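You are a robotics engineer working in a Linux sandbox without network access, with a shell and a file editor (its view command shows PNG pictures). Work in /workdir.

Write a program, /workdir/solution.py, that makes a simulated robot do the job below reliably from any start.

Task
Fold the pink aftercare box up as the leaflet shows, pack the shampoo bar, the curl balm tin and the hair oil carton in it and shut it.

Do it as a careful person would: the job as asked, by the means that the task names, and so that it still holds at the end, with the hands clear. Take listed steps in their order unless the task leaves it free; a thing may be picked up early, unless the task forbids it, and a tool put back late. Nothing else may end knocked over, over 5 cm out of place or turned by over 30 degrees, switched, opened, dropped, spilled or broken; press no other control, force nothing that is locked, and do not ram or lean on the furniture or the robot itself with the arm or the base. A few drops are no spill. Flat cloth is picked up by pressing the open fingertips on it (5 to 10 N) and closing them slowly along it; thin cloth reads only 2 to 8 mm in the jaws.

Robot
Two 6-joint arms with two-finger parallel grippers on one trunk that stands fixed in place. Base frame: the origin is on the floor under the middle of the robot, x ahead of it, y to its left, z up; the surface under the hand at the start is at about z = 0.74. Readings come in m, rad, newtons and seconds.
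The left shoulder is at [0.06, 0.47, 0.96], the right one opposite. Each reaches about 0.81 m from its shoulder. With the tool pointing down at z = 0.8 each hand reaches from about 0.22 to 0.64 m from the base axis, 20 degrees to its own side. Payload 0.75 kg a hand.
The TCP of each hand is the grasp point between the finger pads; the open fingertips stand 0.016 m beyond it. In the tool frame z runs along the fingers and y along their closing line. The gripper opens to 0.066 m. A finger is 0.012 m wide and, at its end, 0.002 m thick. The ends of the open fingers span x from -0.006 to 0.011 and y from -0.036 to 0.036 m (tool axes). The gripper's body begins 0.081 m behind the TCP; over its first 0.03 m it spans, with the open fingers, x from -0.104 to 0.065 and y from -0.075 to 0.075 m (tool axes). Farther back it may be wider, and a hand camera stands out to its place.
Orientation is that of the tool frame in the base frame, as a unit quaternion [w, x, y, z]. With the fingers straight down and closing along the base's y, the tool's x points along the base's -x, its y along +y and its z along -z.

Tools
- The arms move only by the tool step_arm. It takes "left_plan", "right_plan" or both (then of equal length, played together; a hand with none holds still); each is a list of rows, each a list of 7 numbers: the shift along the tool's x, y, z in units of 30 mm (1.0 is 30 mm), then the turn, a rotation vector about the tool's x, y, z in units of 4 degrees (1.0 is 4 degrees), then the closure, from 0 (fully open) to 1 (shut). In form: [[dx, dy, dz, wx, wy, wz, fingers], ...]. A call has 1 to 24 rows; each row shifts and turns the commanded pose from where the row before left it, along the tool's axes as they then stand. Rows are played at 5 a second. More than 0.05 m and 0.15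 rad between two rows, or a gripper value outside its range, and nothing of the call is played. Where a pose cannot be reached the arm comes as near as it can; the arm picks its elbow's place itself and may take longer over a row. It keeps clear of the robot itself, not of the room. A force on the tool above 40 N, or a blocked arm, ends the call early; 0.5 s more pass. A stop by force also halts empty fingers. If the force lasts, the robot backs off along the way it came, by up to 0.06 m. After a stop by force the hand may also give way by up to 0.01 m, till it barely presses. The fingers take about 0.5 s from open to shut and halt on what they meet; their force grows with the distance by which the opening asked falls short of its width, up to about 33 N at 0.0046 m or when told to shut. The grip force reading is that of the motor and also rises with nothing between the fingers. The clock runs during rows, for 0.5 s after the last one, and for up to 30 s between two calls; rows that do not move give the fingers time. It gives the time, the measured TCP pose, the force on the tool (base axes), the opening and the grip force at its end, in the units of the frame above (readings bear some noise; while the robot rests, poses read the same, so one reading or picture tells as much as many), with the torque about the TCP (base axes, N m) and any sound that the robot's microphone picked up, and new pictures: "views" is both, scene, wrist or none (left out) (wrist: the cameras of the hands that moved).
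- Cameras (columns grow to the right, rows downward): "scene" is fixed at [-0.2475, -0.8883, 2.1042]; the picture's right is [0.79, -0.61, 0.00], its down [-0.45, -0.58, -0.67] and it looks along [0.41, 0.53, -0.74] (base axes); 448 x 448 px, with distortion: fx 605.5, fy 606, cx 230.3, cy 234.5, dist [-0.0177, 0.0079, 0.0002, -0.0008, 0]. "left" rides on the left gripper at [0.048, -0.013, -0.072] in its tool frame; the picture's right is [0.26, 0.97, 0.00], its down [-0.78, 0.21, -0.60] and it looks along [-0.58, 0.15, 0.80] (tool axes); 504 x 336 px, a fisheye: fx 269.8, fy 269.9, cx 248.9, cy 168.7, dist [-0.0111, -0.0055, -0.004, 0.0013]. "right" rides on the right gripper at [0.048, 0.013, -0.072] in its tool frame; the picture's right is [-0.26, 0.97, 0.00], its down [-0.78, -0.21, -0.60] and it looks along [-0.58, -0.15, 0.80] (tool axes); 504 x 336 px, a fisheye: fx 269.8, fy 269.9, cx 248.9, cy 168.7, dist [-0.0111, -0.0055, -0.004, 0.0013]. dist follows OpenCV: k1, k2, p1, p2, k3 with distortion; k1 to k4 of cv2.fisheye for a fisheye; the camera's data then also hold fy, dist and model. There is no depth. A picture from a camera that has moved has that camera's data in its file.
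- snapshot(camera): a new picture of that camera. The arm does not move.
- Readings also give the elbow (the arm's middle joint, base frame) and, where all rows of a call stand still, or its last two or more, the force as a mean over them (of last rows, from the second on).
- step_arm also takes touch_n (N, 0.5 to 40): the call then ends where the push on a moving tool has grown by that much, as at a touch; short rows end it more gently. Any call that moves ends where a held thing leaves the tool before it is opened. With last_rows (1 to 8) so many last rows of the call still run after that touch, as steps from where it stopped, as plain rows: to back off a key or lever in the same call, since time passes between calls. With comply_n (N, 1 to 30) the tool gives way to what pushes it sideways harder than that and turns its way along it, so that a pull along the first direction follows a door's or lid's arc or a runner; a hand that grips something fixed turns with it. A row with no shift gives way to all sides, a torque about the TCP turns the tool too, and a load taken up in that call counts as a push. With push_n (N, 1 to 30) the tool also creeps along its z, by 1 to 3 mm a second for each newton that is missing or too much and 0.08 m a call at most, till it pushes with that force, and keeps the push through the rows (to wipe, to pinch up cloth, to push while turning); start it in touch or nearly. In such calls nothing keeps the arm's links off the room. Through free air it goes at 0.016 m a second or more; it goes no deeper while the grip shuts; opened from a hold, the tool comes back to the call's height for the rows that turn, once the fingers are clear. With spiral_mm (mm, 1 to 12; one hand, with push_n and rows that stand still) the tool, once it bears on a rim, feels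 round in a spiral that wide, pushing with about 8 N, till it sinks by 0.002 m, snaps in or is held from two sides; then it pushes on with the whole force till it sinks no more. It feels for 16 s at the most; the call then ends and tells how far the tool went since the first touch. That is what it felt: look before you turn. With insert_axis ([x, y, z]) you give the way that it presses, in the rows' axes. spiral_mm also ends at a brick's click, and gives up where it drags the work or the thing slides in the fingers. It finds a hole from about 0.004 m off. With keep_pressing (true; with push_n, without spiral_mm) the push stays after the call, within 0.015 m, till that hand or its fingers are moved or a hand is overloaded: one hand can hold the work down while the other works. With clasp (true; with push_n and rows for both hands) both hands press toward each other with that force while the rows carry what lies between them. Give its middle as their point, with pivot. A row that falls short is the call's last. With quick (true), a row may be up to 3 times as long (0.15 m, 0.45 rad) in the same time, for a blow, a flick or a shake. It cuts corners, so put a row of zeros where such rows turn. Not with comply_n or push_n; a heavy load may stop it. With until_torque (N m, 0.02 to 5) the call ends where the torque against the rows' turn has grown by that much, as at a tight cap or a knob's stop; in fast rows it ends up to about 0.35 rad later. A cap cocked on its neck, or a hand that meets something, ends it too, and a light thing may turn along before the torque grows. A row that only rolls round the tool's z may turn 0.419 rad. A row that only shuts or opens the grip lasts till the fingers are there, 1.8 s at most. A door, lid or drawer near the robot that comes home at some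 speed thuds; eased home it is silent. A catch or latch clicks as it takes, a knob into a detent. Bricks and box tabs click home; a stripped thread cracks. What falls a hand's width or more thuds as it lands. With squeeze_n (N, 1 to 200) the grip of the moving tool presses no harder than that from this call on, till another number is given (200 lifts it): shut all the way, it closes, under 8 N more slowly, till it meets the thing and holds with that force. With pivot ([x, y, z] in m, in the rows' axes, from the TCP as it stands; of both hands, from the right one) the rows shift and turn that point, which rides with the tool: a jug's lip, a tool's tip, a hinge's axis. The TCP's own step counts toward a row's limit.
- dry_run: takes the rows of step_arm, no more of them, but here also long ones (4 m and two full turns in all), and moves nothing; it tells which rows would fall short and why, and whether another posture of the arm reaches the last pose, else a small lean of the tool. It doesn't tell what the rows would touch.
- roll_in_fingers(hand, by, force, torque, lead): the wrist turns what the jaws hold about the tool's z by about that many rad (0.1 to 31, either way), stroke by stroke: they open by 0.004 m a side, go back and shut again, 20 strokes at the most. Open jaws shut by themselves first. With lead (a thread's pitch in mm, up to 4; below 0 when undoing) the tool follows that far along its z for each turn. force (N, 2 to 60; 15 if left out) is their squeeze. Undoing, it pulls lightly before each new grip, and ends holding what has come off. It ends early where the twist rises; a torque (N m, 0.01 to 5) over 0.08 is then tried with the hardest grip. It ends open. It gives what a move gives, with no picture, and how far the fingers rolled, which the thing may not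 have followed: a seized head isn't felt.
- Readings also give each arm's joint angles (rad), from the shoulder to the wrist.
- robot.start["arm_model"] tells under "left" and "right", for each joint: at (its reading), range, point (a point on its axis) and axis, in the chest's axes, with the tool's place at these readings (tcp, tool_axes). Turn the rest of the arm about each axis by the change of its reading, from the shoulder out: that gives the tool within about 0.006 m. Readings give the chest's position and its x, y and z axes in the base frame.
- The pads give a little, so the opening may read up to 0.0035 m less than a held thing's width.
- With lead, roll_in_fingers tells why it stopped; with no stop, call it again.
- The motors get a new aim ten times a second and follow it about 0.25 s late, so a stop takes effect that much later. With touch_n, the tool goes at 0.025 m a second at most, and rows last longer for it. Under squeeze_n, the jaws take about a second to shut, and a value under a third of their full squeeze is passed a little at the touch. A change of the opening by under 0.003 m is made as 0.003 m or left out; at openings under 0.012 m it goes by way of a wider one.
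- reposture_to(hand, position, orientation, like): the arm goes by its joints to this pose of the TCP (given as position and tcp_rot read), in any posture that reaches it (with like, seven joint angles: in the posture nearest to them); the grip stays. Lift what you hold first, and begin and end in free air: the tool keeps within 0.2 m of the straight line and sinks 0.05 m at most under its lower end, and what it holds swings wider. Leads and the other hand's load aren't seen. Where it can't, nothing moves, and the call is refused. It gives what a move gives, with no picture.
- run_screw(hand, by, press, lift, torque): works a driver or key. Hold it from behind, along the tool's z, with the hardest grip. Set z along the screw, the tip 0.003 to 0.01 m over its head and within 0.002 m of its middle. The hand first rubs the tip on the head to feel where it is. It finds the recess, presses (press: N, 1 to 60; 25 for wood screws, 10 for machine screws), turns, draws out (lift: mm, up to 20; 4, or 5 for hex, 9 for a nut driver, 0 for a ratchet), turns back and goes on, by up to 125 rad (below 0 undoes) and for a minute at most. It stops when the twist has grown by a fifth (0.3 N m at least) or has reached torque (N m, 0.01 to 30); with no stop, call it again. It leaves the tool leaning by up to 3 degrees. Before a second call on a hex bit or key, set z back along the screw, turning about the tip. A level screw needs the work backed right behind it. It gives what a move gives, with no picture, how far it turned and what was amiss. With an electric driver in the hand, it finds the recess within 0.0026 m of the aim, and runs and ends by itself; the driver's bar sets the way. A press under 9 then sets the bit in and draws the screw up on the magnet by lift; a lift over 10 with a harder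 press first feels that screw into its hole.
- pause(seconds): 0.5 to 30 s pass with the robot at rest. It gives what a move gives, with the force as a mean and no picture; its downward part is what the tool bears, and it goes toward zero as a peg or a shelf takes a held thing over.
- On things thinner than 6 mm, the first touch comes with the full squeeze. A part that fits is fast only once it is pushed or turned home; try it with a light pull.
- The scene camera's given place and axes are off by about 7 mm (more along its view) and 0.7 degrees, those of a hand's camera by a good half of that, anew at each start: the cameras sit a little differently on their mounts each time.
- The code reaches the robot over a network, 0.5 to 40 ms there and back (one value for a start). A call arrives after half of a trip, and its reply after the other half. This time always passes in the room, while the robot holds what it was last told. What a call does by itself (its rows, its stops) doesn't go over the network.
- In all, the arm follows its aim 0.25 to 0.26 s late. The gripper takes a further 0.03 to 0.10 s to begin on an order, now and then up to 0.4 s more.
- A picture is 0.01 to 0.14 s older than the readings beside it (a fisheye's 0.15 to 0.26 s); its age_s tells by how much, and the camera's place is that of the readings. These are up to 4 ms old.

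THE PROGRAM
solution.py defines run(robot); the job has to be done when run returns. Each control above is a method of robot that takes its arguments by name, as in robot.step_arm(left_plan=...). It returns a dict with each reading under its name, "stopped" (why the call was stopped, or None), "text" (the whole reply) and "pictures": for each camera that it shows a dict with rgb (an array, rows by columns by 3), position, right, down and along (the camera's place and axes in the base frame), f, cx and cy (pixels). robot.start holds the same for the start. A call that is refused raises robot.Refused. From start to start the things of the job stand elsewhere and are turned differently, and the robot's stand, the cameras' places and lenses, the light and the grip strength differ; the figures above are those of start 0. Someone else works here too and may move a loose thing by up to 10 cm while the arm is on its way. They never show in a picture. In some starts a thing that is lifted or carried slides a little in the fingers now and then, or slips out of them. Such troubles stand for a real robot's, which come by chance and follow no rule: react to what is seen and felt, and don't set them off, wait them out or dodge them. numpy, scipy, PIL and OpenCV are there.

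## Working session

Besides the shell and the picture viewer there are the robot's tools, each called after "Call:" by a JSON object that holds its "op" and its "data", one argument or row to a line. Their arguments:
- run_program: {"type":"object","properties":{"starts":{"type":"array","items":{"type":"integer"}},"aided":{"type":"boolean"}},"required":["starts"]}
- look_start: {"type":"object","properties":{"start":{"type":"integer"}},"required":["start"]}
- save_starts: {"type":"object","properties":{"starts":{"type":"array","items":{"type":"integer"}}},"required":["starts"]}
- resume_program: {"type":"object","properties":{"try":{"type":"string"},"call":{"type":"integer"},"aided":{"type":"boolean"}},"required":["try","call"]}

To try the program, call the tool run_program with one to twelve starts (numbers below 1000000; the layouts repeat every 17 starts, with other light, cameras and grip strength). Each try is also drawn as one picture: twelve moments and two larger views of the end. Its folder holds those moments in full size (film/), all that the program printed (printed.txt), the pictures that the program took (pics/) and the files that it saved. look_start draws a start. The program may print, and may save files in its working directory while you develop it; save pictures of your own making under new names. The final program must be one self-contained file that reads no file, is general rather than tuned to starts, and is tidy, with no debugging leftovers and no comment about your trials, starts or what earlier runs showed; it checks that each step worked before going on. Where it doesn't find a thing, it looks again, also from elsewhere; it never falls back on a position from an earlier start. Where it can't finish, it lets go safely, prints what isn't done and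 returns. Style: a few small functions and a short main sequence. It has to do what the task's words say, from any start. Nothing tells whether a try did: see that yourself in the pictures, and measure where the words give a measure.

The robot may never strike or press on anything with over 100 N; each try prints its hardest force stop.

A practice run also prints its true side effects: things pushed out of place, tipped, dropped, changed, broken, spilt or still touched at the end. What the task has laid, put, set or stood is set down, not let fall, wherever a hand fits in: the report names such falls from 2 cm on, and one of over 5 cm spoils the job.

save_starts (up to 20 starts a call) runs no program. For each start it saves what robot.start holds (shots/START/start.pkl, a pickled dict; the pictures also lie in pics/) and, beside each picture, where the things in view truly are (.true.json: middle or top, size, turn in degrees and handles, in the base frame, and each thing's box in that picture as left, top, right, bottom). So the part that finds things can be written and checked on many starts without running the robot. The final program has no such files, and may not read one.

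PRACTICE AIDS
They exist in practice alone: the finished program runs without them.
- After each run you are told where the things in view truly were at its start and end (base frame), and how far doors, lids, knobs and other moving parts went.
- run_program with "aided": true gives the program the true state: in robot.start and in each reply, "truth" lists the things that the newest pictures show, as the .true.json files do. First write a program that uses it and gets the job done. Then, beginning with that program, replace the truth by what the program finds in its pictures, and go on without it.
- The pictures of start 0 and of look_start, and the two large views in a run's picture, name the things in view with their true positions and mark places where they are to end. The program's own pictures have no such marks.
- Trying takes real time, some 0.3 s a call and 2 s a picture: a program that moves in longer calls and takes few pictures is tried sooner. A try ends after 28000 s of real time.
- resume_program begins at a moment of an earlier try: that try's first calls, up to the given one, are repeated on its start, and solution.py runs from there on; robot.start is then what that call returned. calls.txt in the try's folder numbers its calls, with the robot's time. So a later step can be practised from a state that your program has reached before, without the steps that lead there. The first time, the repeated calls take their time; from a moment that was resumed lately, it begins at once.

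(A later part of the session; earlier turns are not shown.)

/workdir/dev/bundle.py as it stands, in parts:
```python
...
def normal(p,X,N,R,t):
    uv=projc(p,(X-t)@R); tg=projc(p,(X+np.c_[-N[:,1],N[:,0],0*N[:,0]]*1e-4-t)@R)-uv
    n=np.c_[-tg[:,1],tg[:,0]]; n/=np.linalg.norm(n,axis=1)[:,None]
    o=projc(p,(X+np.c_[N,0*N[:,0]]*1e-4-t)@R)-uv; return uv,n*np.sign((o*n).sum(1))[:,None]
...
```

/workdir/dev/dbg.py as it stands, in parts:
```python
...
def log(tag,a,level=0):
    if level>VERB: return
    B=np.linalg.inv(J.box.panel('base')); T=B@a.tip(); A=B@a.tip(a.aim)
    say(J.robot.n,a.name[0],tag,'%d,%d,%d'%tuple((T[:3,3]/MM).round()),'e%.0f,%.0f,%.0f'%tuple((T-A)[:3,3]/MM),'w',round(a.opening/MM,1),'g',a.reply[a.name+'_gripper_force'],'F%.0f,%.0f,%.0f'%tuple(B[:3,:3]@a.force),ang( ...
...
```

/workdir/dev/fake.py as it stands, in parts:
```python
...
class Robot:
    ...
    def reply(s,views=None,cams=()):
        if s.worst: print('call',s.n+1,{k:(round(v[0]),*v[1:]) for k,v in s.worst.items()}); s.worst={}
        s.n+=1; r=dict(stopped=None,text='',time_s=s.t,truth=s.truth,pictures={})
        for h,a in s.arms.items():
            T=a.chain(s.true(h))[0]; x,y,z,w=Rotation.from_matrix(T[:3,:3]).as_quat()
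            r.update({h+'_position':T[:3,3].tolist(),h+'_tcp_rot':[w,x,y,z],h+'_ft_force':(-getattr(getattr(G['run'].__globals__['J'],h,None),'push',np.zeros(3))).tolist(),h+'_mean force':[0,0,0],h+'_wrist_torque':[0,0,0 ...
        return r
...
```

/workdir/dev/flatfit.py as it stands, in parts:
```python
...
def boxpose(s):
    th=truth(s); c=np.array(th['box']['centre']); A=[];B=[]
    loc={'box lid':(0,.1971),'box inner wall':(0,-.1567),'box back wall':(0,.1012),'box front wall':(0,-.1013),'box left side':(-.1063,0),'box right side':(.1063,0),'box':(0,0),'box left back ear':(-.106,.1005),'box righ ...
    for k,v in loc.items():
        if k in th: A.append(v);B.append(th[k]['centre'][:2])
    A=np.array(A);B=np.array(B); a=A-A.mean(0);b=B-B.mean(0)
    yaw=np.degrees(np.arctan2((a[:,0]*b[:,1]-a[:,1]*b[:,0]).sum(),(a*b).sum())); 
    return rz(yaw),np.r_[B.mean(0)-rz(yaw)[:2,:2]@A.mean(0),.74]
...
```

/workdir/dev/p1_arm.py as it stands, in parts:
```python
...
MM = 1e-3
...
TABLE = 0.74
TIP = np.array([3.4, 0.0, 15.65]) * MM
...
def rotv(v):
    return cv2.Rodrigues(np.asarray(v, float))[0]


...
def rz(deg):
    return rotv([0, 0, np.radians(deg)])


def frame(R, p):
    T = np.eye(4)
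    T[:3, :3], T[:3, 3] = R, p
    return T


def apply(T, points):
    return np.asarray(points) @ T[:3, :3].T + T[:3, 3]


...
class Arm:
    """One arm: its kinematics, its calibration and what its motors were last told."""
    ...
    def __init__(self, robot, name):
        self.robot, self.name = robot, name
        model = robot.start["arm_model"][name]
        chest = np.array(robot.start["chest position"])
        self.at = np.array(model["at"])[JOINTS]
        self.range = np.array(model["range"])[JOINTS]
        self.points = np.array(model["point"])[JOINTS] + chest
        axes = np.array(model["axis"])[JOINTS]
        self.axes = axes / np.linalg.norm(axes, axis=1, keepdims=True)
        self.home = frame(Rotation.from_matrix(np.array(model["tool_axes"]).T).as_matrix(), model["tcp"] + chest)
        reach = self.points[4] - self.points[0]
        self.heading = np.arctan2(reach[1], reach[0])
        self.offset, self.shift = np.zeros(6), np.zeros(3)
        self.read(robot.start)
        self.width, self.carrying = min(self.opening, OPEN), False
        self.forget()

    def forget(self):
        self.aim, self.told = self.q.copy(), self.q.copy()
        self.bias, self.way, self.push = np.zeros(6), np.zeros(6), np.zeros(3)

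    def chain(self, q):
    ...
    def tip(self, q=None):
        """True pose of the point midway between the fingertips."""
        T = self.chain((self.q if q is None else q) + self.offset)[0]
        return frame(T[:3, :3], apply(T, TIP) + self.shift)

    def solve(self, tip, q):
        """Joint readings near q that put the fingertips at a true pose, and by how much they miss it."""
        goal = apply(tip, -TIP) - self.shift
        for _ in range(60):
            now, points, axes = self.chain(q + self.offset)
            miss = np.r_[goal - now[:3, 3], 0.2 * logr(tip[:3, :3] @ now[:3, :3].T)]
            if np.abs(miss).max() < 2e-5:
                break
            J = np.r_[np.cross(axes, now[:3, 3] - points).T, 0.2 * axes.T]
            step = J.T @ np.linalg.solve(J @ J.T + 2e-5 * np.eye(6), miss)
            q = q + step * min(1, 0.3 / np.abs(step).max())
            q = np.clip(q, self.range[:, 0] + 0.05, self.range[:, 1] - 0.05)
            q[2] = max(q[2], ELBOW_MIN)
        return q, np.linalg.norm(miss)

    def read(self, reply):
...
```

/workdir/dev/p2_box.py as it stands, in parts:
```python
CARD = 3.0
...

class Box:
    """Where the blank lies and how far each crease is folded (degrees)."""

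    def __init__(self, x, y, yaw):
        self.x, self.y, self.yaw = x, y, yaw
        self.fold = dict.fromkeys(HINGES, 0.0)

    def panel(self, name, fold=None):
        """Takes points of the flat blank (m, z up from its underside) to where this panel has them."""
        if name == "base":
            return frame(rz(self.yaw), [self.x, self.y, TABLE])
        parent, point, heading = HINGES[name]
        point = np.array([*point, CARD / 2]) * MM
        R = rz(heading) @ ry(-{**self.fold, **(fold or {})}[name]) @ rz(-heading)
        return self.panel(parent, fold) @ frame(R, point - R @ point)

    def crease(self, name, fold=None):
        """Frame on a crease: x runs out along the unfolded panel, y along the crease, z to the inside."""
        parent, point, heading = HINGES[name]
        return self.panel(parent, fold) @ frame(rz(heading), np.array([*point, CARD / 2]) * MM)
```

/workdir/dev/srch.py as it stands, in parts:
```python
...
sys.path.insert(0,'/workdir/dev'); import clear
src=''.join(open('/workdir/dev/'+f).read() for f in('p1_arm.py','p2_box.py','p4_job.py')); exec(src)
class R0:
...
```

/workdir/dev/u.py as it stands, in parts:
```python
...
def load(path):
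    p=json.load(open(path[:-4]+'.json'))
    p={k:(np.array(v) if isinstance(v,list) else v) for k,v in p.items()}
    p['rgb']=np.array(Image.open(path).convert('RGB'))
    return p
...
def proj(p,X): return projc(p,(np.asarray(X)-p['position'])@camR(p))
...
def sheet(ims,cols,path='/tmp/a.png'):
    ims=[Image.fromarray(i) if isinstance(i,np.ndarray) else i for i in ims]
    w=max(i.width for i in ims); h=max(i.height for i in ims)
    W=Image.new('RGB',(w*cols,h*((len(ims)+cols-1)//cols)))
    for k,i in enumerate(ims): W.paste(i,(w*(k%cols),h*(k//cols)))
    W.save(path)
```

```bash
cd /workdir; cat shots/7/pics/000_scene.true.json | head -c 5000; echo; cat shots/7/pics/000_left.json; ls shots/7 shots/7/pics; du -sh runs; for d in runs/*; do [ -f $d/log.pkl ] && echo -n "$(basename $d):$(du -k $d/log.pkl | cut -f1) "; done
```

```text
{"time_s": 0.0, "things": [{"name": "pink aftercare box", "centre": [0.379, 0.065, 0.741], "size": [0.163, 0.153, 0.003], "yaw": 5.0, "tilt": 0, "foot_top_z": [0.74, 0.743], "box": [212, 236, 312, 284]}, {"name": "shampoo bar", "centre": [0.49, -0.268, 0.754], "size": [0.062, 0.048, 0.02], "yaw": 107.0, "tilt": 0, "foot_top_z": [0.744, 0.764], "box": [349, 342, 404, 388]}, {"name": "pink aftercare box inside", "top": [0.379, 0.067, 0.743], "size": [0.136, 0.116], "yaw": 5.0}, {"name": "curl balm tin", "centre": [0.414, -0.286, 0.754], "size": [0.05, 0.05, 0.02], "yaw": 95.0, "tilt": 0, "foot_top_z": [0.744, 0.764], "box": [310, 361, 347, 395]}, {"name": "hair oil carton", "centre": [0.343, -0.302, 0.754], "size": [0.088, 0.028, 0.02], "yaw": 100.0, "tilt": 0, "foot_top_z": [0.744, 0.764], "box": [260, 362, 303, 423]}, {"name": "pink aftercare box left side", "centre": [0.273, 0.056, 0.741], "moves": "turns", "axis": [-0.09, 1.0, 0.0],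 "pivot": [0.298, 0.058, 0.741], "now": -0.0, "shut_open": [90.0, 0.0], "box": [189, 245, 227, 288]}, {"name": "pink aftercare box back wall", "centre": [0.37, 0.166, 0.741], "moves": "turns", "axis": [1.0, 0.09, 0.0], "pivot": [0.372, 0.141, 0.741], "now": -0.0, "shut_open": [90.0, 0.0], "box": [208, 225, 288, 244]}, {"name": "pink aftercare box left back ear", "centre": [0.265, 0.156, 0.741], "handles": [[0.273, 0.178, 0.741]], "moves": "turns", "axis": [1.0, 0.09, 0.0], "pivot": [0.266, 0.129, 0.741], "now": 0.0, "shut_open": [90.0, 0.0], "box": [187, 232, 211, 246]}, {"name": "pink aftercare box front wall", "centre": [0.388, -0.036, 0.741], "moves": "turns", "axis": [-1.0, -0.09, 0.0], "pivot": [0.386, -0.011, 0.741], "now": -0.0, "shut_open": [90.0, 0.0], "box": [227, 274, 322, 300]}, {"name": "pink aftercare box right side", "centre": [0.485, 0.075, 0.741], "moves": "turns", "axis": [0.09, -1.0, 0.0], "pivot": [0.46, 0.072, 0.741], "now": -0.0, "shut_open": [90.0, 0.0], "box": [288, 235, 336, 274]}, {"name": "pink aftercare box left front ear", "centre": [0.283, -0.046, 0.741], "handles": [[0.294, -0.068, 0.741]], "moves": "turns", "axis": [-1.0, -0.09, 0.0], "pivot": [0.279, -0.017, 0.741], "now": -0.0, "shut_open": [90.0, 0.0], "box": [202, 283, 232, 305]}, {"name": "pink aftercare box wall top", "centre": [0.391, -0.064, 0.741], "moves": "turns", "axis": [-1.0, -0.09, 0.0], "pivot": [0.39, -0.06, 0.741], "now": -0.0, "shut_open": [90.0, 0.0], "box": [235, 288, 321, 301]}, {"name": "pink aftercare box right back ear", "centre": [0.476, 0.175, 0.741], "handles": [[0.47, 0.195, 0.741]], "moves": "turns", "axis": [1.0, 0.09, 0.0], "pivot": [0.479, 0.147, 0.741], "now": 0.0, "shut_open": [90.0, 0.0], "box": [282, 223, 309, 236]}, {"name": "goods tray", "centre": [0.417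, -0.285, 0.745], "size": [0.14, 0.235, 0.01], "yaw": 103.0, "tilt": 0, "foot_top_z": [0.74, 0.75], "box": [236, 333, 427, 444]}, {"name": "pink aftercare box inner wall", "centre": [0.393, -0.091, 0.741], "handles": [[0.394, -0.107, 0.741]], "moves": "turns", "axis": [-1.0, -0.09, 0.0], "pivot": [0.391, -0.067, 0.741], "now": 0.0, "shut_open": [90.0, 0.0], "box": [235, 291, 330, 319]}, {"name": "pink aftercare box right front ear", "centre": [0.494, -0.028, 0.741], "handles": [[0.492, -0.051, 0.741]], "moves": "turns", "axis": [-1.0, -0.09, 0.0], "pivot": [0.492, 0.002, 0.741], "now": -0.0, "shut_open": [90.0, 0.0], "box": [314, 270, 343, 292]}]}
{"position": [0.2965, 0.0632, 1.0488], "right": [-0.2517, 0.9677, 0.0152], "down": [0.7828, 0.1943, 0.5912], "along": [0.5691, 0.1607, -0.8064], "f": 269.8, "cx": 248.9, "cy": 168.7, "fy": 269.9, "dist": [-0.0111, -0.0055, -0.004, 0.0013], "model": "fisheye", "age_s": 0.186}shots/7:
pics
start.pkl

shots/7/pics:
000_left.json
000_left.png
000_left.true.json
000_right.json
000_right.png
000_right.true.json
000_scene.json
000_scene.png
000_scene.true.json
606M	runs
003_start1:14968 003_start7:14968 004_start7:4864 005_start7:4016 008_start7:2508 009_start7:1004 010_start7:1508 011_start7:5520 012_start7:4016 013_start7:3012 014_start7:9812 015_start7:1092 017_start7:3564 018_start7:596 019_start7:17444 020_start7:596 021_start7:8904 022_start7:7728 023_start7:6544 025_start7:9412 026_start7:1092 027_start7:8724 028_start7:2184 029_start7:3272 031_start7:4364 032_start7:2180 034_start7:3272 035_start7:2180 036_start7:4364 037_start7:5452 039_start7:3272 040_start7:1092 041_start7:2184 042_start7:3272 043_start7:3272 044_start7:1092 045_start7:3272 046_start7:8724 047_start7:5452 048_start7:5452 049_start7:8724 050_start7:7632 051_start7:5452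 052_start7:5452 053_start7:5452 054_start7:9812 055_start7:7632 056_start7:4748 057_start7:2184 058_start7:6832 
```

```bash
cd /workdir/dev; python3 - <<'E'
from u import *
ims=[]
for s in (7,3):
    for c in ('scene','left','right'):
        im=load(f'../shots/{s}/pics/000_{c}.png')['rgb']
        ims.append(im if c=='scene' else im[::-1,::-1].copy())
sheet(ims,3)
E
```

```text
(no output)
```

View /tmp/a.png

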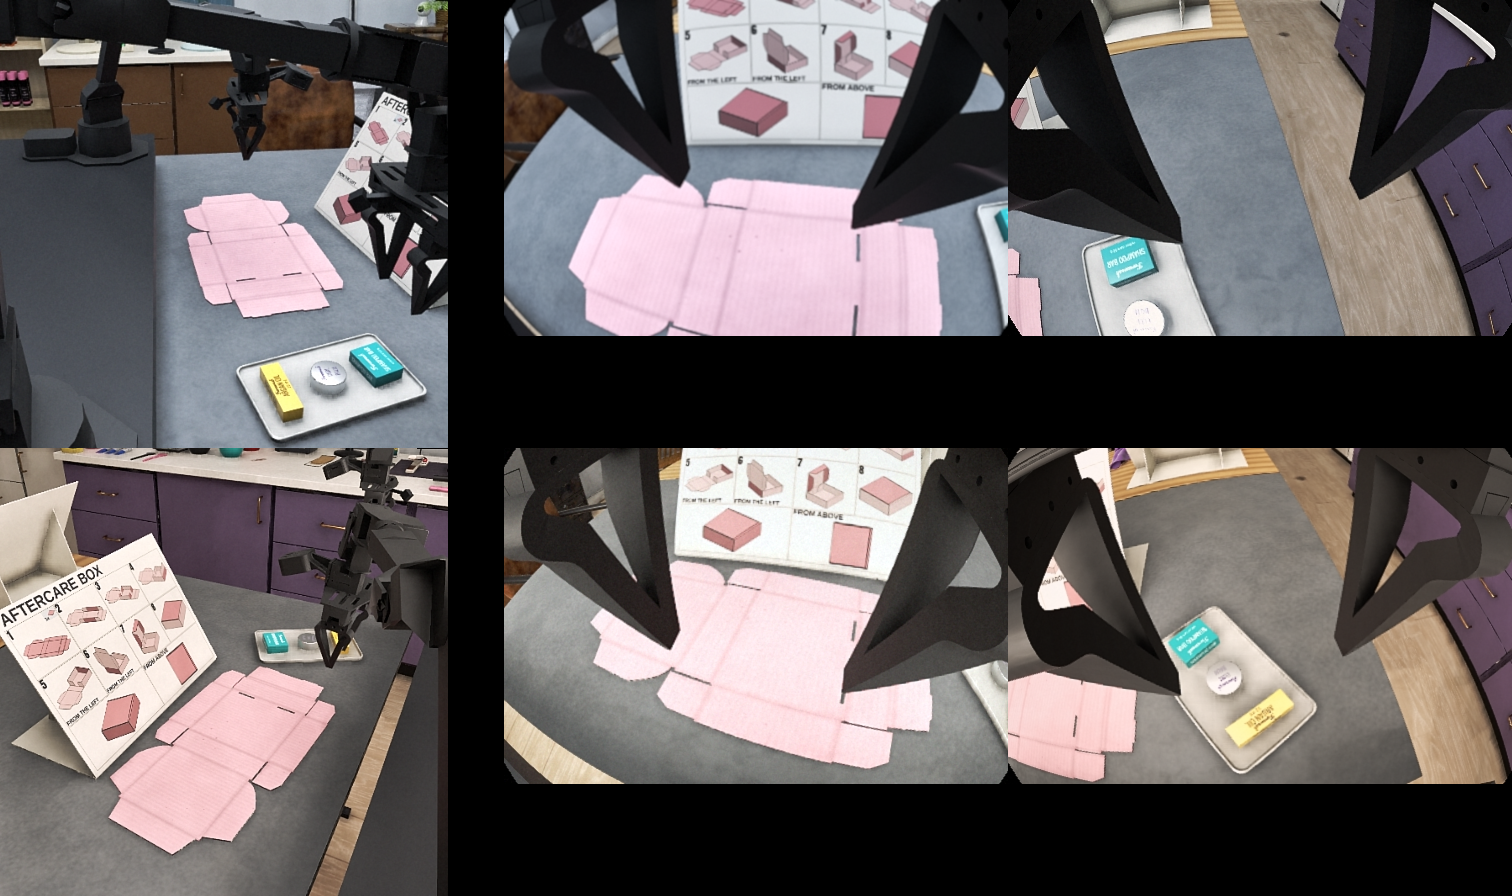

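```bash
cd /workdir/dev; python3 - <<'E'
from u import *
ims=[]
for run,i in (('025',2),('036',3),('042',2),('049',5)):
    L=pickle.load(open(f'../runs/{run}_start7/log.pkl','rb'))
    r=L[min(i,len(L)-1)]
    print(run,len(L),list(r['pictures']))
    for c,p in r['pictures'].items():
        ims.append(p['rgb'] if c=='scene' else p['rgb'][::-1,::-1].copy())
sheet(ims,4)
E
```

```text
025 10 ['scene', 'left']
036 4 ['scene', 'left']
042 3 ['scene', 'right']
049 8 ['scene', 'left']
```

View /tmp/a.png

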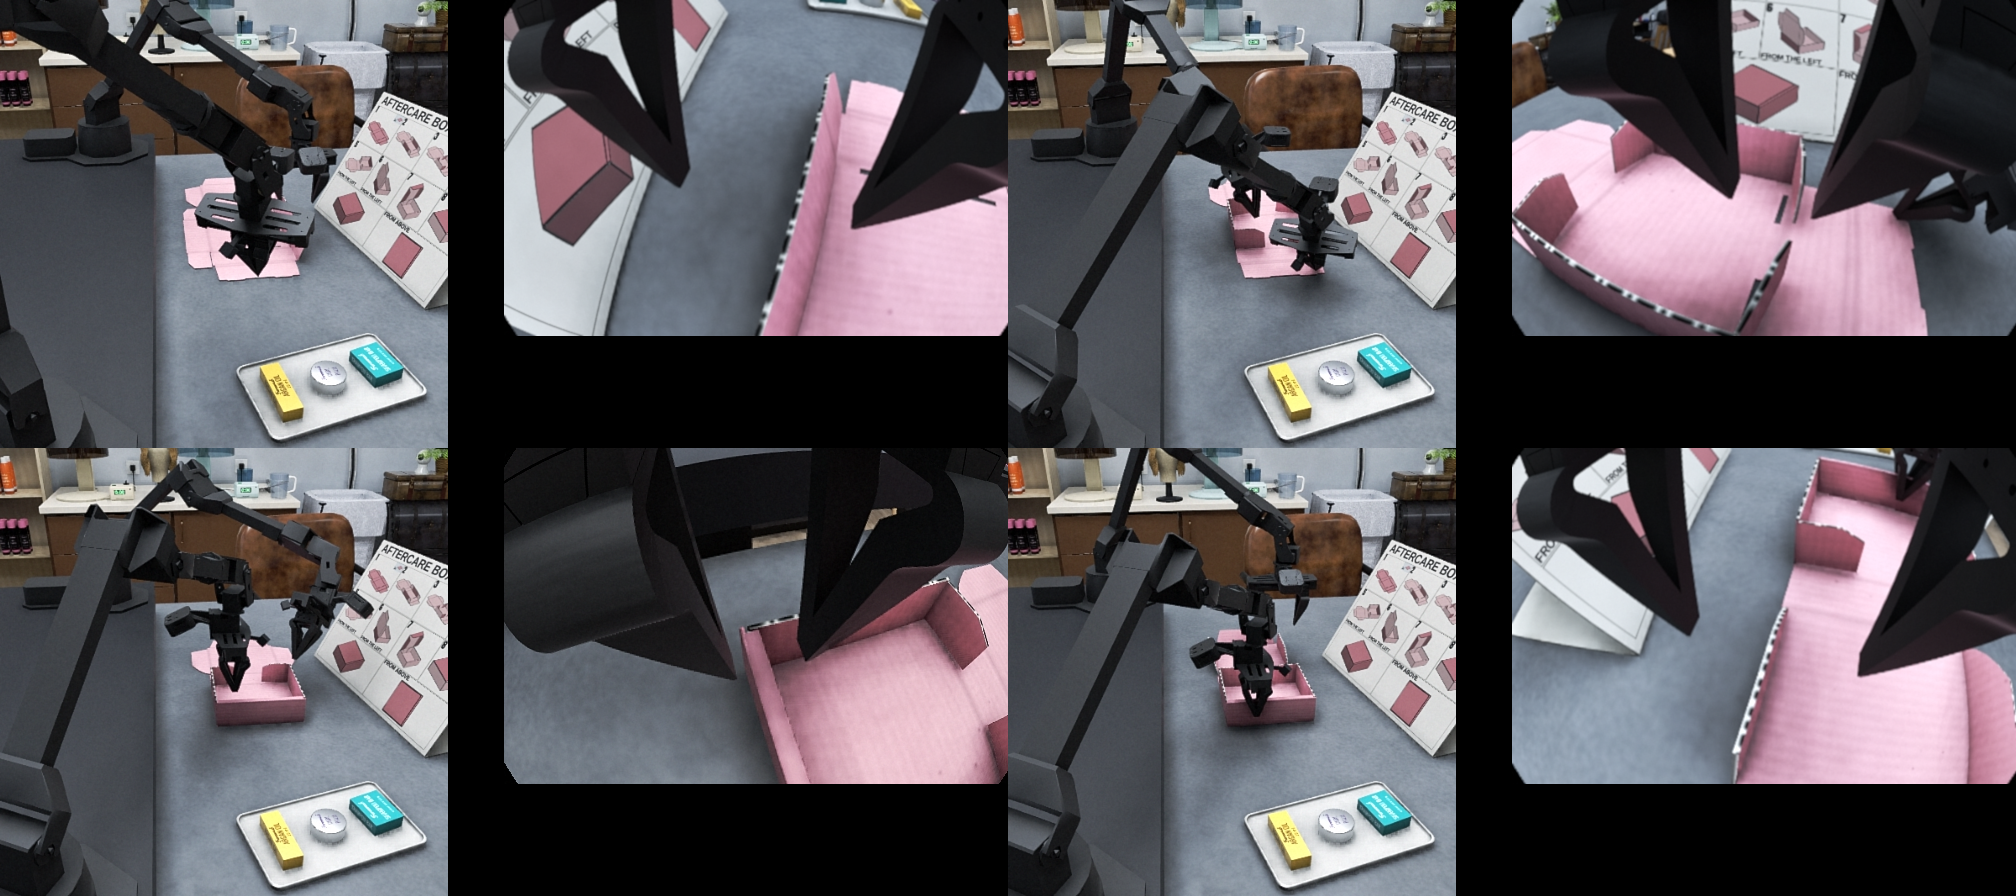

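```bash
cd /workdir/dev; python3 - <<'E'
from flatfit import *
for s in range(17):
    Rb,tb=boxpose(s); o=[]
    for c in ('scene','left','right'):
        p=load(f'../shots/{s}/pics/000_{c}.png')
        def col(P):
            uv=proj(p,np.array(P)/1000@Rb.T+tb); h,w=p['rgb'].shape[:2]
            ok=(uv[:,0]>2)&(uv[:,0]<w-3)&(uv[:,1]>2)&(uv[:,1]<h-3)
            v=p['rgb'][uv[ok,1].astype(int),uv[ok,0].astype(int)].astype(int)
            return v
        a=col([(x,y,3) for x in range(-70,71,10) for y in range(-150,250,10)]); a=a[a[:,0]>170]
        b=col([(x,y,0) for x in range(-170,171,10) for y in (-215,-205,340,350)]+[(x,y,0) for x in(-165,-155) for y in range(-200,300,10)]); b=b[(b[:,1]>65)&(b[:,0]<215)]
        o.append('%s %s/%s'%(c[0],np.median(a,0).astype(int) if len(a)>20 else '-',np.median(b,0).astype(int) if len(b)>10 else '-'))
    print(s,*o)
E
```

```text
0 s [234 201 215]/[ 94  95 103] l [235 195 204]/[115 114 122] r [253 215 227]/[134 137 147]
1 s [232 197 210]/[108 114 118] l [234 196 204]/[119 122 126] r [255 228 236]/[162 166 169]
2 s [255 216 224]/[137 131 135] l [255 224 230]/[157 153 156] r [245 204 214]/[144 141 146]
3 s [248 201 205]/[108 104 101] l [253 229 233]/[147 147 145] r [251 214 213]/[152 146 139]
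4 s [255 246 254]/[113 109 109] l [255 240 245]/[154 145 145] r [255 239 254]/[144 150 160]
5 s [231 194 204]/[104 105 107] l [212 179 185]/[108 108 110] r [255 215 227]/[165 162 170]
6 s [228 171 185]/[95 90 96] l [228 200 214]/[122 125 134] r [255 230 250]/[152 153 168]
7 s [246 208 222]/[126 137 149] l [246 212 231]/[135 150 166] r [235 198 208]/[142 150 160]
8 s [210 174 182]/[97 97 91] l [229 199 207]/[125 125 122] r [255 250 253]/[154 156 155]
9 s [224 169 178]/[84 87 87] l [254 214 219]/[120 122 122] r [255 214 217]/[123 120 119]
10 s [231 177 182]/[106  99 100] l [255 211 218]/[129 121 121] r [240 193 206]/[137 135 141]
11 s [252 203 209]/[131 125 125] l [241 199 207]/[134 131 132] r [230 191 198]/[131 130 131]
12 s [255 228 237]/[145 146 152] l [255 226 231]/[164 162 166] r [255 254 255]/[182 182 192]
13 s [255 221 230]/[130 127 131] l [230 190 199]/[121 122 126] r [229 196 207]/[134 138 143]
14 s [228 185 195]/[112 112 116] l [194 167 177]/[112 112 119] r [255 236 248]/[165 167 174]
15 s [244 211 220]/[122 124 126] l [255 236 242]/[155 157 157] r [252 217 227]/[169 222 225]
16 s [254 210 210]/[125 120 113] l [255 241 244]/[170 161 154] r [245 206 204]/[158 151 143]
```

```bash
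cd /workdir/dev
python3 - <<'E'
from u import *
import pickle
r=pickle.load(open('../shots/7/start.pkl','rb'))
print({k:(v if k not in('pictures','text','arm_model') else '..') for k,v in r.items()})
print({k:v for k,v in r['pictures']['left'].items() if k!='rgb'})
L=pickle.load(open('../runs/003_start7/log.pkl','rb'))
print(len(L),[(h[0],g,bool(r.get('pictures'))) for h,pc,Rc,g,r in L])
E
sed -n 1,68p fing2.py
```

```text
{'stopped': None, 'text': '..', 'time_s': 0.0, 'left_position': [0.3438, 0.0771, 0.9756], 'left_tcp_rot': [-0.005, 0.002, 1.0, 0.007], 'left_ft_force': [-0.3, -0.3, -1.1], 'left_wrist_torque': [0.0, -0.01, -0.01], 'left_width': 0.0659, 'left_gripper_force': 0.1, 'left_joint angles': [0.944, 0.469, 0.0, 1.183, 0.0, 1.504, 0.941], 'left_elbow': [0.1709, 0.3171, 1.1998], 'right_position': [0.432, -0.4079, 0.9946], 'right_tcp_rot': [-0.007, -0.002, 1.0, -0.001], 'right_ft_force': [0.5, -0.2, 0.6], 'right_wrist_torque': [0.01, -0.02, 0.0], 'right_width': 0.0659, 'right_gripper_force': 0.1, 'right_joint angles': [0.166, 0.089, 0.0, 1.681, 0.002, 1.388, 0.161], 'right_elbow': [0.1451, -0.4559, 1.2541], 'chest position': [-0.0, -0.0001, 0.96], 'chest axes': [[1.0, 0.0, 0.0], [0.0, 1.0, 0.0], [0.0, 0.0, 1.0]], 'pictures': '..', 'arm_model': '..'}
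{'position': array([0.2965, 0.0632, 1.0488]), 'right': array([-0.2517,  0.9677,  0.0152]), 'down': array([0.7828, 0.1943, 0.5912]), 'along': array([ 0.5691,  0.1607, -0.8064]), 'f': 269.8, 'cx': 248.9, 'cy': 168.7, 'fy': 269.9, 'dist': array([-0.0111, -0.0055, -0.004 ,  0.0013]), 'model': 'fisheye', 'age_s': 0.186}
32 [('r', 0, False), ('l', 0, True), ('l', 0.25, True), ('l', 0.5, True), ('l', 0.75, True), ('l', 1, True), ('l', 0, True), ('l', 0, True), ('l', 0, True), ('l', 0, True), ('l', 0, True), ('l', 0, True), ('l', 0, True), ('l', 0, True), ('l', 0, True), ('l', 0, True), ('l', 0, True), ('l', 0, True), ('l', 0, True), ('l', 0, True), ('l', 0, False), ('r', 0, True), ('r', 0.5, True), ('r', 1, True), ('r', 0, True), ('r', 0, True), ('r', 0, True), ('r', 0, True), ('r', 0, True), ('r', 0, True), ('r', 0, True), ('r', 0, True)]
from kin import *
from flatfit import samp
from scipy.optimize import least_squares
cal=pickle.load(open('/tmp/cal2.pkl','rb'))
def fixlens(p,h):
    p=dict(p); p['f']*=1.005;p['fy']*=1.005;p['cx']+=.4;p['cy']+=1.25 if h=='left' else 2.2; return p
def toolpose(r,h):
    qq=r[h+'_tcp_rot']; return np.array(r[h+'_position']),Rot.from_quat([*qq[1:],qq[0]]).as_matrix()
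X0={(7,'left'):[1,.4,-.2,-4,1.7,1.7,4.4,2.7,.4,-.1,-.1,-.1,3.7,-3,0],(7,'right'):[.8,-.1,.4,-3.3,1.1,-1.5,-3.5,1.9,1.4,0,0,-.1,4,6.3,-3.5],(1,'left'):[-.7,0,.1,1.6,-1.1,-.8,-2.8,-.1,.5,-.4,-.2,0,-3.8,1,.5],(1,'right'):[-.6,-.8,1.1,2.5,-.1,-1.9,-6,-2.8,2.2,-.1,-.1,0,5.7,-1.4,-3.5]}
U=np.array([np.pi/180]*6+[1e-3]*3+[np.pi/180]*3+[1e-3]*3)
keys=list(X0); X=np.array([X0[k] for k in keys])*U
HE={k:[] for k in keys}; FP={k:[] for k in keys}
for s,H in keys:
    for h,r,Rw,tw,e in cal[s]:
        if h==H:
            p=r['pictures'][h]; pt,Rt=toolpose(r,h); HE[s,h].append((np.array(r[h+'_joint angles'])[J],pt,Rt,Rt.T@camR(p),Rt.T@(p['position']-pt),Rw,tw))
    L=pickle.load(open(f'../runs/003_start{s}/log.pkl','rb'))
    for i in ((1,2,3,4,7) if H=='left' else (21,22,25)):
        r=L[i][4]; FP[s,H].append((fixlens(r['pictures'][H],H),r[H+'_width']))
# lines for the +y finger relative to its inner face; (start,end)
LN=np.array([[(-1.5,0,13),(-8,1,-20)],[(1,0,15),(8,0,15)],[(10,1,13),(20,8,-20)]],float)/1e3
LN0=LN.copy(); SG=np.array([[(3,1,.01),(5,5,.01)],[(.01,1,2),(.01,1,2)],[(3,2,.01),(5,5,.01)]])/1e3
OUT=np.array([(-1,0,0),(0,0,1),(1,0,0)],float)
T=np.linspace(.05,.95,10)[:,None]
def linepts(LN,w):
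    P=np.concatenate([a+(b-a)*T for a,b in LN])+[0,w/2,0]; return np.r_[P,P*[1,-1,1]]
def camin(k,x):
    d=HE[k][0]; return rotv(x[9:12])@d[3],d[4]+x[6:9]
K={h:Kin(h) for h in ('left','right')}
for rg in (10,8,6,4,3,2):
    M={}
    for k,x in zip(keys,X):
        Rc,tc=camin(k,x); M[k]=[]
        for p,w in FP[k]:
            P=linepts(LN,w); D=np.repeat(LN[:,1]-LN[:,0],10,0); D=np.r_[D,D*[1,-1,1]]; O=np.tile(np.repeat(OUT,10,0),(2,1))
            uv=projc(p,(P-tc)@Rc); tg=projc(p,(P+D*1e-3-tc)@Rc)-uv; n=np.c_[-tg[:,1],tg[:,0]]; n/=np.linalg.norm(n,axis=1)[:,None]
            n*=np.sign(((projc(p,(P+O*1e-4-tc)@Rc)-uv)*n).sum(1))[:,None]
            s=np.arange(-rg-2,rg+2.1,.5); v=samp(p['rgb'][...,0].astype(np.float32),uv[:,None]+s[None,:,None]*n[:,None])
            g=(v[:,4:]-v[:,:-4])*(v[:,:-4]<90); j=g[:,1:-1].argmax(1)+1; r=np.arange(len(j)); a,b,c=g[r,j-1],g[r,j],g[r,j+1]; o=s[j+2]+.5*np.clip(.5*(a-c)/np.minimum(a-2*b+c,-1e-6),-1,1)
            M[k].append((uv+o[:,None]*n,n,b>30))
    def res(z,show=False):
        ln=z[:18].reshape(3,2,3); out=[((ln-LN0)/SG).ravel(),(ln[1,0,1:]-ln[1,1,1:])/1e-4]
        for k,x in zip(keys,z[18:].reshape(4,15)):
            Rc,tc=camin(k,x); kin=K[k[1]]
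            for (p,w),(m,n,ok) in zip(FP[k],M[k]):
                e=((projc(p,(linepts(ln,w)-tc)@Rc)-m)*n).sum(1)*ok; out.append(e*1.)
                if show: print(k,w,ok.sum(),np.abs(e).reshape(6,10).mean(1).round(2))
            for q,pt,Rt,_,_,Rw,tw in HE[k]:
                p0,R0=kin.fk(q); p1,R1=kin.fk(q+x[:6]); Rtrue=Rw@Rc.T
                out.append(np.r_[(tw-Rtrue@tc-(pt+p1-p0+x[12:15]))/.0004,Rot.from_matrix(Rtrue@(R1@R0.T@Rt).T).as_rotvec()/.0025])
            out.append(x/np.array([.04]*6+[.004]*3+[.005]*3+[.005]*3))
        return np.concatenate(out)
    z=np.r_[LN.ravel(),X.ravel()]
    for _ in range(2):
        f=res(z); Jm=np.array([(res(z+1e-6*e)-f)/1e-6 for e in np.eye(len(z))]).T; w=1/(1+(f/1.5)**2); z=z-np.linalg.solve(Jm.T@(Jm*w[:,None]),Jm.T@(w*f))
    LN=z[:18].reshape(3,2,3); X=z[18:].reshape(4,15)
res(z,True); print((LN*1e3).round(2).tolist())
for k,x in zip(keys,X): print(k,(x/U).round(2).tolist())
print(HE[keys[0]][0][3:5],HE[keys[1]][0][3:5])

ims=[]
for k,x in zip(keys,X):
    Rc,tc=camin(k,x)
    for p,w in FP[k][:1]:
        im=cv2.resize(p['rgb'],None,fx=3,fy=3,interpolation=cv2.INTER_CUBIC)
        for u,v in projc(p,(linepts(LN,w)-tc)@Rc): cv2.circle(im,(int(u*3+1.5),int(v*3+1.5)),2,(0,255,0),-1)
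        ims.append(im[220:800,250:1250])
sheet(ims,2)
```

```bash
cd /workdir/dev; cp p1_arm.py bak/p1_058.py; cp p2_box.py bak/p2_058.py
python3 - <<'E'
import re
s=open('p1_arm.py').read()
s=s.replace("""        self.offset, self.shift = np.zeros(6), np.zeros(3)
        self.read(robot.start)
""","""        self.correct(np.zeros(15))
        self.read(robot.start)
        picture = robot.start["pictures"][name]
        axes = Rotation.from_matrix(np.c_[picture["right"], picture["down"], picture["along"]]).as_matrix()
        self.mount = np.linalg.inv(self.chain(self.q)[0]) @ frame(axes, picture["position"])
""")
s=s.replace("""    def forget(self):
""","""    def correct(self, errors):
        \"\"\"Set the errors of the six joints' readings, of the arm's foot and of the camera's mount.\"\"\"
        self.errors, self.offset, self.shift = errors, errors[:6], errors[6:9]

    def forget(self):
""",1)
s=s.replace("""    def solve(self, tip, q):
""","""    def camera(self, q):
        return self.tip(q) @ frame(np.eye(3), -TIP) @ self.mount @ motion(self.errors[9:])

    def solve(self, tip, q):
""",1)
s=s.replace("""def apply(T, points):""","""def motion(numbers):
    return frame(rotv(numbers[3:6]), numbers[:3])


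def apply(T, points):""",1)
open('p1_arm.py','w').write(s)
s=open('p2_box.py').read()
s=s.replace('''

class Box:''','''OUTLINES = [  # convex pieces of the blank (mm); those that the table leaves out are their mirror images
    ("base", [(81.5, -76.5), (81.5, 76.5)]),
    ("front wall", [(82.7, -125.7), (82.7, -76.5)]),
    ("wall top", [(79.5, -132.6), (79.5, -125.7)]),
    ("inner wall", [(76, -179.1), (78.7, -132.6)]),
    ("back wall", [(81.8, 76.5), (81.8, 125.7)]),
    ("lid", [(77, 125.7), (77, 268.6)]),
    ("lid flap", [(72.8, 268.6), (61, 309.5)]),
    ("inner wall", [(28, -179.1), (29, -182.2), (60, -182.2), (61, -179.1)]),
    ("right side", [(81.5, -73.2), (130.8, -73.2), (130.8, 73.2), (81.5, 73.2)]),
    ("right front ear", [(84.5, -73.2), (84.5, -133), (118, -133.7), (127.6, -115), (128.8, -73.2)]),
    ("right back ear", [(84.5, 73.2), (128.8, 73.2), (128.9, 110), (119.6, 129), (84.5, 130.2)]),
    ("right lid wing", [(77, 131.1), (91.7, 136.4), (104.7, 151.2), (118.4, 176), (118.4, 246.5), (77, 262.5)]),
]


class Box:''',1)
open('p2_box.py','w').write(s)
E
cat > p3_see.py <<'E'


FOCAL = 270


def unit(v):
    return v / np.linalg.norm(v, axis=-1, keepdims=True)


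def grid(centre, half, step, z=TABLE):
    """Square of points on a level plane, rows along y and columns along x."""
    ticks = np.arange(-half, half + step / 2, step)
    return np.stack([*np.meshgrid(centre[0] + ticks, centre[1] + ticks), np.full((len(ticks),) * 2, z)], -1)


class Shape:
    """Convex plates of one thickness: their bounding planes and points along their edges."""

    def __init__(self, outlines, thickness):
        self.planes = np.tile([0.0, 0, 0, -1], (len(outlines), 2 + max(map(len, outlines)), 1))
        self.planes[:, :2] = (0, 0, -1, 0), (0, 0, 1, -thickness)
        self.thickness, marks, beside = thickness, [], []
        for i, outline in enumerate(outlines):
            for j, (a, b) in enumerate(zip(outline, np.roll(outline, -1, 0))):
                length, (c, s) = np.linalg.norm(b - a), unit(b - a)
                self.planes[i, 2 + j] = s, -c, 0, c * a[1] - s * a[0]
                marks += [(i, *(a + t * (b - a)), 0, c, s, 0) for t in np.linspace(0, 1, 2 + int(length / 0.004))[1:-1]]
                beside.append((i, 2 + j, [*(a + b) / 2 + np.array([s, -c]) * 3e-4, thickness / 2, 1]))
        self.piece, self.points, self.tangents = np.array(marks)[:, 0].astype(int), *np.split(np.array(marks)[:, 1:], 2, 1)
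        self.cut = np.zeros(self.planes.shape[:2], bool)
        for i, j, point in beside:
            self.cut[i, j] = (self.planes @ point).max(1).min() > 0

    def cast(self, poses, rays):
        """The plate that each ray from the camera meets first, and whether it meets a face of it."""
        planes = self.planes @ np.linalg.inv(poses)
        rate = (rays @ planes[..., :3].reshape(-1, 3).T).reshape(len(rays), *planes.shape[:2]) + 1e-12
        t = -planes[..., 3] / rate
        enter = np.where(rate < 0, t, 0)
        depth = enter.max(2)
        depth[depth >= np.where(rate > 0, t, np.inf).min(2)] = np.inf
        piece, n = depth.argmin(1), np.arange(len(rays))
        met = np.isfinite(depth[n, piece])
        return np.where(met, piece, -1), met & ~self.cut[piece, enter[n, piece].argmax(1)]

    def contour(self, poses, chosen=slice(None)):
        """Edge points at which the camera sees a face end: plate, point on it, ray and outward normal."""
        piece = self.piece[chosen]
        R, origin = poses[piece, :3, :3], poses[piece, :3, 3]
        above = (R[:, :, 2] * origin).sum(1) < 0
        points = self.points[chosen] + np.outer(above, [0, 0, self.thickness])
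        rays = unit(np.einsum("nij,nj->ni", R, points) + origin)
        normals = unit(np.cross(rays, np.einsum("nij,nj->ni", R, self.tangents[chosen]))) * np.where(above, 1, -1)[:, None]
        met, face = self.cast(poses, np.r_[rays - normals * 1.5 / FOCAL, rays + normals * 1.5 / FOCAL])
        n = len(piece)
        seen = (met[:n] == piece) & face[:n] & ~face[n:]
        return piece[seen], points[seen], rays[seen], normals[seen]


def blank_pieces():
    for name, corners in OUTLINES:
        right = np.array(corners) * MM
        left = right[::-1] * [-1, 1]
        yield from [(name, np.r_[right, left])] if len(right) == 2 else [(name, right), (name.replace("right", "left"), left)]


PIECES = [name for name, _ in blank_pieces()]
BLANK = Shape([outline for _, outline in blank_pieces()], CARD * MM)


class View:
    """A wrist camera's picture; pink runs from 0 on the table to 1 on the card, known is 0 where the robot shows."""

    def __init__(self, arm, centre):
        picture = arm.reply["pictures"][arm.name]
        self.arm, self.q, self.opening = arm, arm.q, arm.opening
        self.rgb, self.dist = picture["rgb"].astype(np.float32), picture["dist"]
        self.focal = 1.005 * np.array([picture["f"], picture["fy"]])
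        self.middle = np.array([picture["cx"] + 0.4, picture["cy"] + {"left": 1.25, "right": 2.2}[arm.name]])
        colours = self.sample(self.rgb, apply(self.eye(), grid(centre, 0.22, 0.01))).reshape(-1, 3)
        colours = colours[colours[:, 0] > 0]
        red, bright = colours[:, 0], np.percentile(colours[:, 0], 95)
        self.table = np.median(colours[(red > 0.38 * bright) & (red < 0.8 * bright) & (red - colours[:, 1] < 20)], 0)
        tint = np.float32([3, -2, 0])
        self.pink = (self.rgb - self.table) @ tint / np.percentile((colours - self.table) @ tint, 92)
        dark = (self.rgb.max(2) < 0.62 * self.table.max()).astype(np.uint8)
        dark = cv2.morphologyEx(dark, cv2.MORPH_OPEN, np.ones((7, 7)))
        self.known = 1 - cv2.dilate(dark, np.ones((9, 9)), borderValue=1).astype(np.float32)

    def eye(self):
        """Takes points of the base frame to the camera's."""
        return np.linalg.inv(self.arm.camera(self.q))

    def pixels(self, rays):
        radius = np.hypot(rays[..., 0], rays[..., 1]) + 1e-12
        angle = np.arctan2(radius, rays[..., 2])
        bent = angle * np.polyval([*self.dist[::-1], 1], np.minimum(angle, 1.3) ** 2)
        return rays[..., :2] * (bent / radius)[..., None] * self.focal + self.middle

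    def sample(self, image, rays):
        return cv2.remap(image, self.pixels(rays).astype(np.float32), None, cv2.INTER_LINEAR)

    def trace(self, rays, normals, reach):
        """Where the pink ends near each ray, in pixels along its normal, and how sharply."""
        steps = np.arange(-reach - 1.5, reach + 1.6, 0.5)
        pink = self.sample(self.pink, rays[:, None] + steps[:, None] * normals[:, None] / FOCAL)
        drop = (pink[:, :-6] - pink[:, 6:]) * (pink[:, :-6] > 0.55)
        best = (drop * (1 - 0.4 * (steps[3:-3] / reach) ** 2)).argmax(1)
        return steps[3:-3][best], drop[np.arange(len(rays)), best]


def placed(box, fold=None):
    return np.array([box.panel(name, fold) for name in PIECES])


def pair(view, poses, reach):
    """Pair the blank's edge points with edges in a picture; gives the function that tells the misses in pixels."""
    piece, points, rays, normals = BLANK.contour(poses)
    if len(piece):
        offset, drop = view.trace(rays, normals, reach)
        found = rays + offset[:, None] * normals / FOCAL
        good = (drop > 0.15) & (view.sample(view.known, found[:, None])[:, 0] > 0.9)
        piece, points, normals = piece[good], points[good], (normals - offset[:, None] * rays / FOCAL)[good]
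    return lambda T: FOCAL * (unit(np.einsum("nij,nj->ni", T[piece, :3, :3], points) + T[piece, :3, 3]) * normals).sum(1)


def adjust(x, prior, spread, misses, scale, rounds=2):
    """Robust least squares: numbers near their prior that make the misses small."""
    for _ in range(rounds):
        f = misses(x)
        J = np.array([(misses(x + step) - f) * 1e3 for step in np.diag(spread) * 1e-3])
        weighed = J / (scale ** 2 + f ** 2) / 8
        x = x - spread * np.linalg.solve(weighed @ J.T + np.eye(len(x)), weighed @ f + (x - prior) / spread)
    misses(x)
    return x


def locate(views, box, reach, turn):
    """Shift and turn the box till its silhouette covers the pink in the pictures."""
    step, best = 0.005, (-np.inf,)
    points = grid((box.x, box.y), 0.36, step)
    masks = [BLANK.cast(view.eye() @ placed(box), apply(view.eye(), points).reshape(-1, 3))[0] >= 0 for view in views]
    masks = [mask.reshape(points.shape[:2]).astype(np.float32) for mask in masks]
    rims = [mask - cv2.GaussianBlur(mask, (0, 0), 4) for mask in masks]
    for yaw in np.arange(-turn, turn + 1, 4):
        around = apply(frame(rz(yaw), [box.x, box.y, TABLE]), grid((0, 0), 0.36 + reach, step, 0))
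        score = sum(cv2.matchTemplate(view.sample((view.pink.clip(0, 1) - 0.5) * view.known, apply(view.eye(), around)),
                                      rim, cv2.TM_CCORR) for view, rim in zip(views, rims))
        row, column = np.unravel_index(score.argmax(), score.shape)
        best = max(best, (score.max(), *around[row + len(points) // 2, column + len(points) // 2, :2], box.yaw + yaw))
    box.x, box.y, box.yaw = best[1:]


FINGER = np.array([[(-2.48, 0.44, 13), (-14.07, 3.51, -20)], [(8, 0.1, 15.65), (1, 0.1, 15.65)],
                   [(15.6, 17.25, -20), (8.88, 2.94, 13)]]) * MM


def pair_fingers(view, reach):
    """Like pair, for the edges of the camera's own fingers where they stand against the pink."""
    lines = FINGER + [0, view.opening / 2, 0]
    lines = np.r_[lines, lines * [1, -1, 1]]
    points = np.concatenate([np.linspace(a, b, 12)[1:-1] for a, b in lines])

    def seen(points):
        return unit(apply(np.linalg.inv(view.arm.mount @ motion(view.arm.errors[9:])), points))

    rays = seen(points)
    normals = unit(np.cross(*seen(np.repeat(lines, 10, 0).swapaxes(0, 1))))
    offset, drop = view.trace(rays, normals, reach)
    good = drop > 0.6
    normals = (normals - offset[:, None] * rays / FOCAL)[good]
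    return lambda: FOCAL * (seen(points[good]) * normals).sum(1)
E
cat > v.py <<'E'
# offline vision harness
import sys,pickle,numpy as np,glob,json,time,copy
sys.path.insert(0,'/workdir/dev')
from u import sheet
exec(''.join(open('/workdir/dev/'+f).read() for f in('p1_arm.py','p2_box.py','p3_see.py')))
np.set_printoptions(precision=3,suppress=True,linewidth=200)
class R0:
    def __init__(s,n=7): s.start=pickle.load(open(f'/workdir/shots/{n}/start.pkl','rb'))
def draw(view,poses,scale=2,pink=False):
    im=view.rgb.astype(np.uint8) if not pink else np.dstack([(view.pink*200+30).clip(0,255).astype(np.uint8)]*3)
    im=im.copy(); im[view.known<.5]=im[view.known<.5]//2+np.uint8([0,0,60])
    im=cv2.resize(im,None,fx=scale,fy=scale,interpolation=cv2.INTER_CUBIC)
    for u,v in view.pixels(BLANK.contour(poses)[2]): cv2.circle(im,(int((u+.5)*scale),int((v+.5)*scale)),1,(0,200,0),-1)
    return im[::-1,::-1].copy()
E
cat > /tmp/t.py <<'E'
exec(open('/workdir/dev/v.py').read())
import flatfit
ims=[]
for s in range(17):
    rb=R0(s); a=Arm(rb,'left'); box=Box(.42,.11,10); t=time.time()
    v=View(a,(box.x,box.y)); locate([v],box,.2,48); t1=time.time()-t
    P=v.eye()@placed(box); x=np.zeros(6); sp=np.array([.03]*3+[.08]*3)
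    for reach in (20,12,6,3):
        m=pair(v,motion(x)@P,reach); x=adjust(x,0*x,sp,lambda x:m(motion(x)@P),reach/5)
    f=m(motion(x)@P); Rb,tb=flatfit.boxpose(s)
    print(s,np.round([box.x-tb[0],box.y-tb[1]],3),round(box.yaw-np.degrees(np.arctan2(Rb[1,0],Rb[0,0]))),len(f),np.median(abs(f)).round(2),f.mean().round(2),round(t1,1),round(time.time()-t,1))
    ims.append(draw(v,motion(x)@P,1))
sheet(ims,4)
E
python3 /tmp/t.py
```

```text
0 [0.016 0.002] -2 308 0.02 0.06 0.4 0.4
1 [0.004 0.012] 1 336 0.01 0.11 0.3 0.3
2 [0.009 0.007] -3 291 0.01 -0.02 0.2 0.3
3 [-0.028 -0.01 ] 0 307 0.04 0.04 0.2 0.3
4 [0.004 0.001] -1 272 0.01 0.05 0.2 0.3
5 [-0.012 -0.004] 2 304 0.02 0.06 0.2 0.3
6 [-0.    -0.014] -3 266 0.01 0.03 0.2 0.3
7 [-0.01  -0.037] 1 247 0.03 0.09 0.3 0.3
8 [ 0.003 -0.02 ] 2 306 0.03 0.05 0.3 0.3
9 [-0.001  0.013] -2 302 0.02 0.05 0.2 0.3
10 [0.016 0.012] 3 294 0.01 0.03 0.2 0.3
11 [ 0.013 -0.001] -2 314 0.01 0.03 0.2 0.3
12 [-0.018 -0.002] 0 281 0.02 0.07 0.3 0.3
13 [0.001 0.017] 5 279 0.01 0.12 0.2 0.3
14 [-0.021  0.013] 1 239 0.01 0.04 0.3 0.4
15 [-0.005 -0.009] 0 308 0.01 0.04 0.2 0.3
16 [-0.007 -0.01 ] 0 263 0.01 0.0 0.2 0.3
```

```bash
cd /workdir/dev; python3 - <<'E'
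s=open('p3_see.py').read()
a=s.index("        steps = np.arange(-reach - 1.5"); b=s.index("def placed")
s=s[:a]+'''        steps = np.arange(-reach - 3, reach + 3.1, 0.5)
        pink = self.sample(self.pink, rays[:, None] + steps[:, None] * normals[:, None] / FOCAL)
        drop = (pink[:, 3:-9] - pink[:, 9:-3]) * (pink[:, 3:-9] > 0.55)
        best = (drop * (1 - 0.3 * (steps[6:-6] / reach) ** 2)).argmax(1)
        rows, near = np.arange(len(rays))[:, None], best[:, None] + np.arange(1, 12)
        slope = np.maximum(pink[rows, near - 1] - pink[rows, near + 1], 1e-6) ** 2
        return (slope * steps[near]).sum(1) / slope.sum(1), drop[rows[:, 0], best]


'''+s[b:]
open('p3_see.py','w').write(s)
E
python3 /tmp/t.py
```

```text
0 [0.016 0.002] -2 308 0.13 0.02 0.3 0.3
1 [0.004 0.012] 1 335 0.13 0.06 0.2 0.3
2 [0.009 0.007] -3 291 0.12 -0.03 0.3 0.3
3 [-0.028 -0.01 ] 0 306 0.14 0.0 0.2 0.3
4 [0.004 0.001] -1 269 0.16 -0.01 0.2 0.3
5 [-0.012 -0.004] 2 305 0.12 0.04 0.2 0.3
6 [-0.    -0.014] -3 266 0.13 0.01 0.2 0.3
7 [-0.01  -0.037] 1 249 0.12 0.06 0.3 0.3
8 [ 0.003 -0.02 ] 2 306 0.14 0.04 0.3 0.3
9 [-0.001  0.013] -2 302 0.12 0.03 0.2 0.3
10 [0.016 0.012] 3 294 0.14 -0.0 0.2 0.3
11 [ 0.013 -0.001] -2 313 0.12 0.02 0.2 0.3
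12 [-0.018 -0.002] 0 281 0.14 0.05 0.2 0.3
13 [0.001 0.017] 5 278 0.12 0.09 0.2 0.3
14 [-0.021  0.013] 1 241 0.14 0.04 0.3 0.3
15 [-0.005 -0.009] 0 307 0.12 0.01 0.2 0.3
16 [-0.007 -0.01 ] 0 263 0.14 -0.08 0.2 0.3
```

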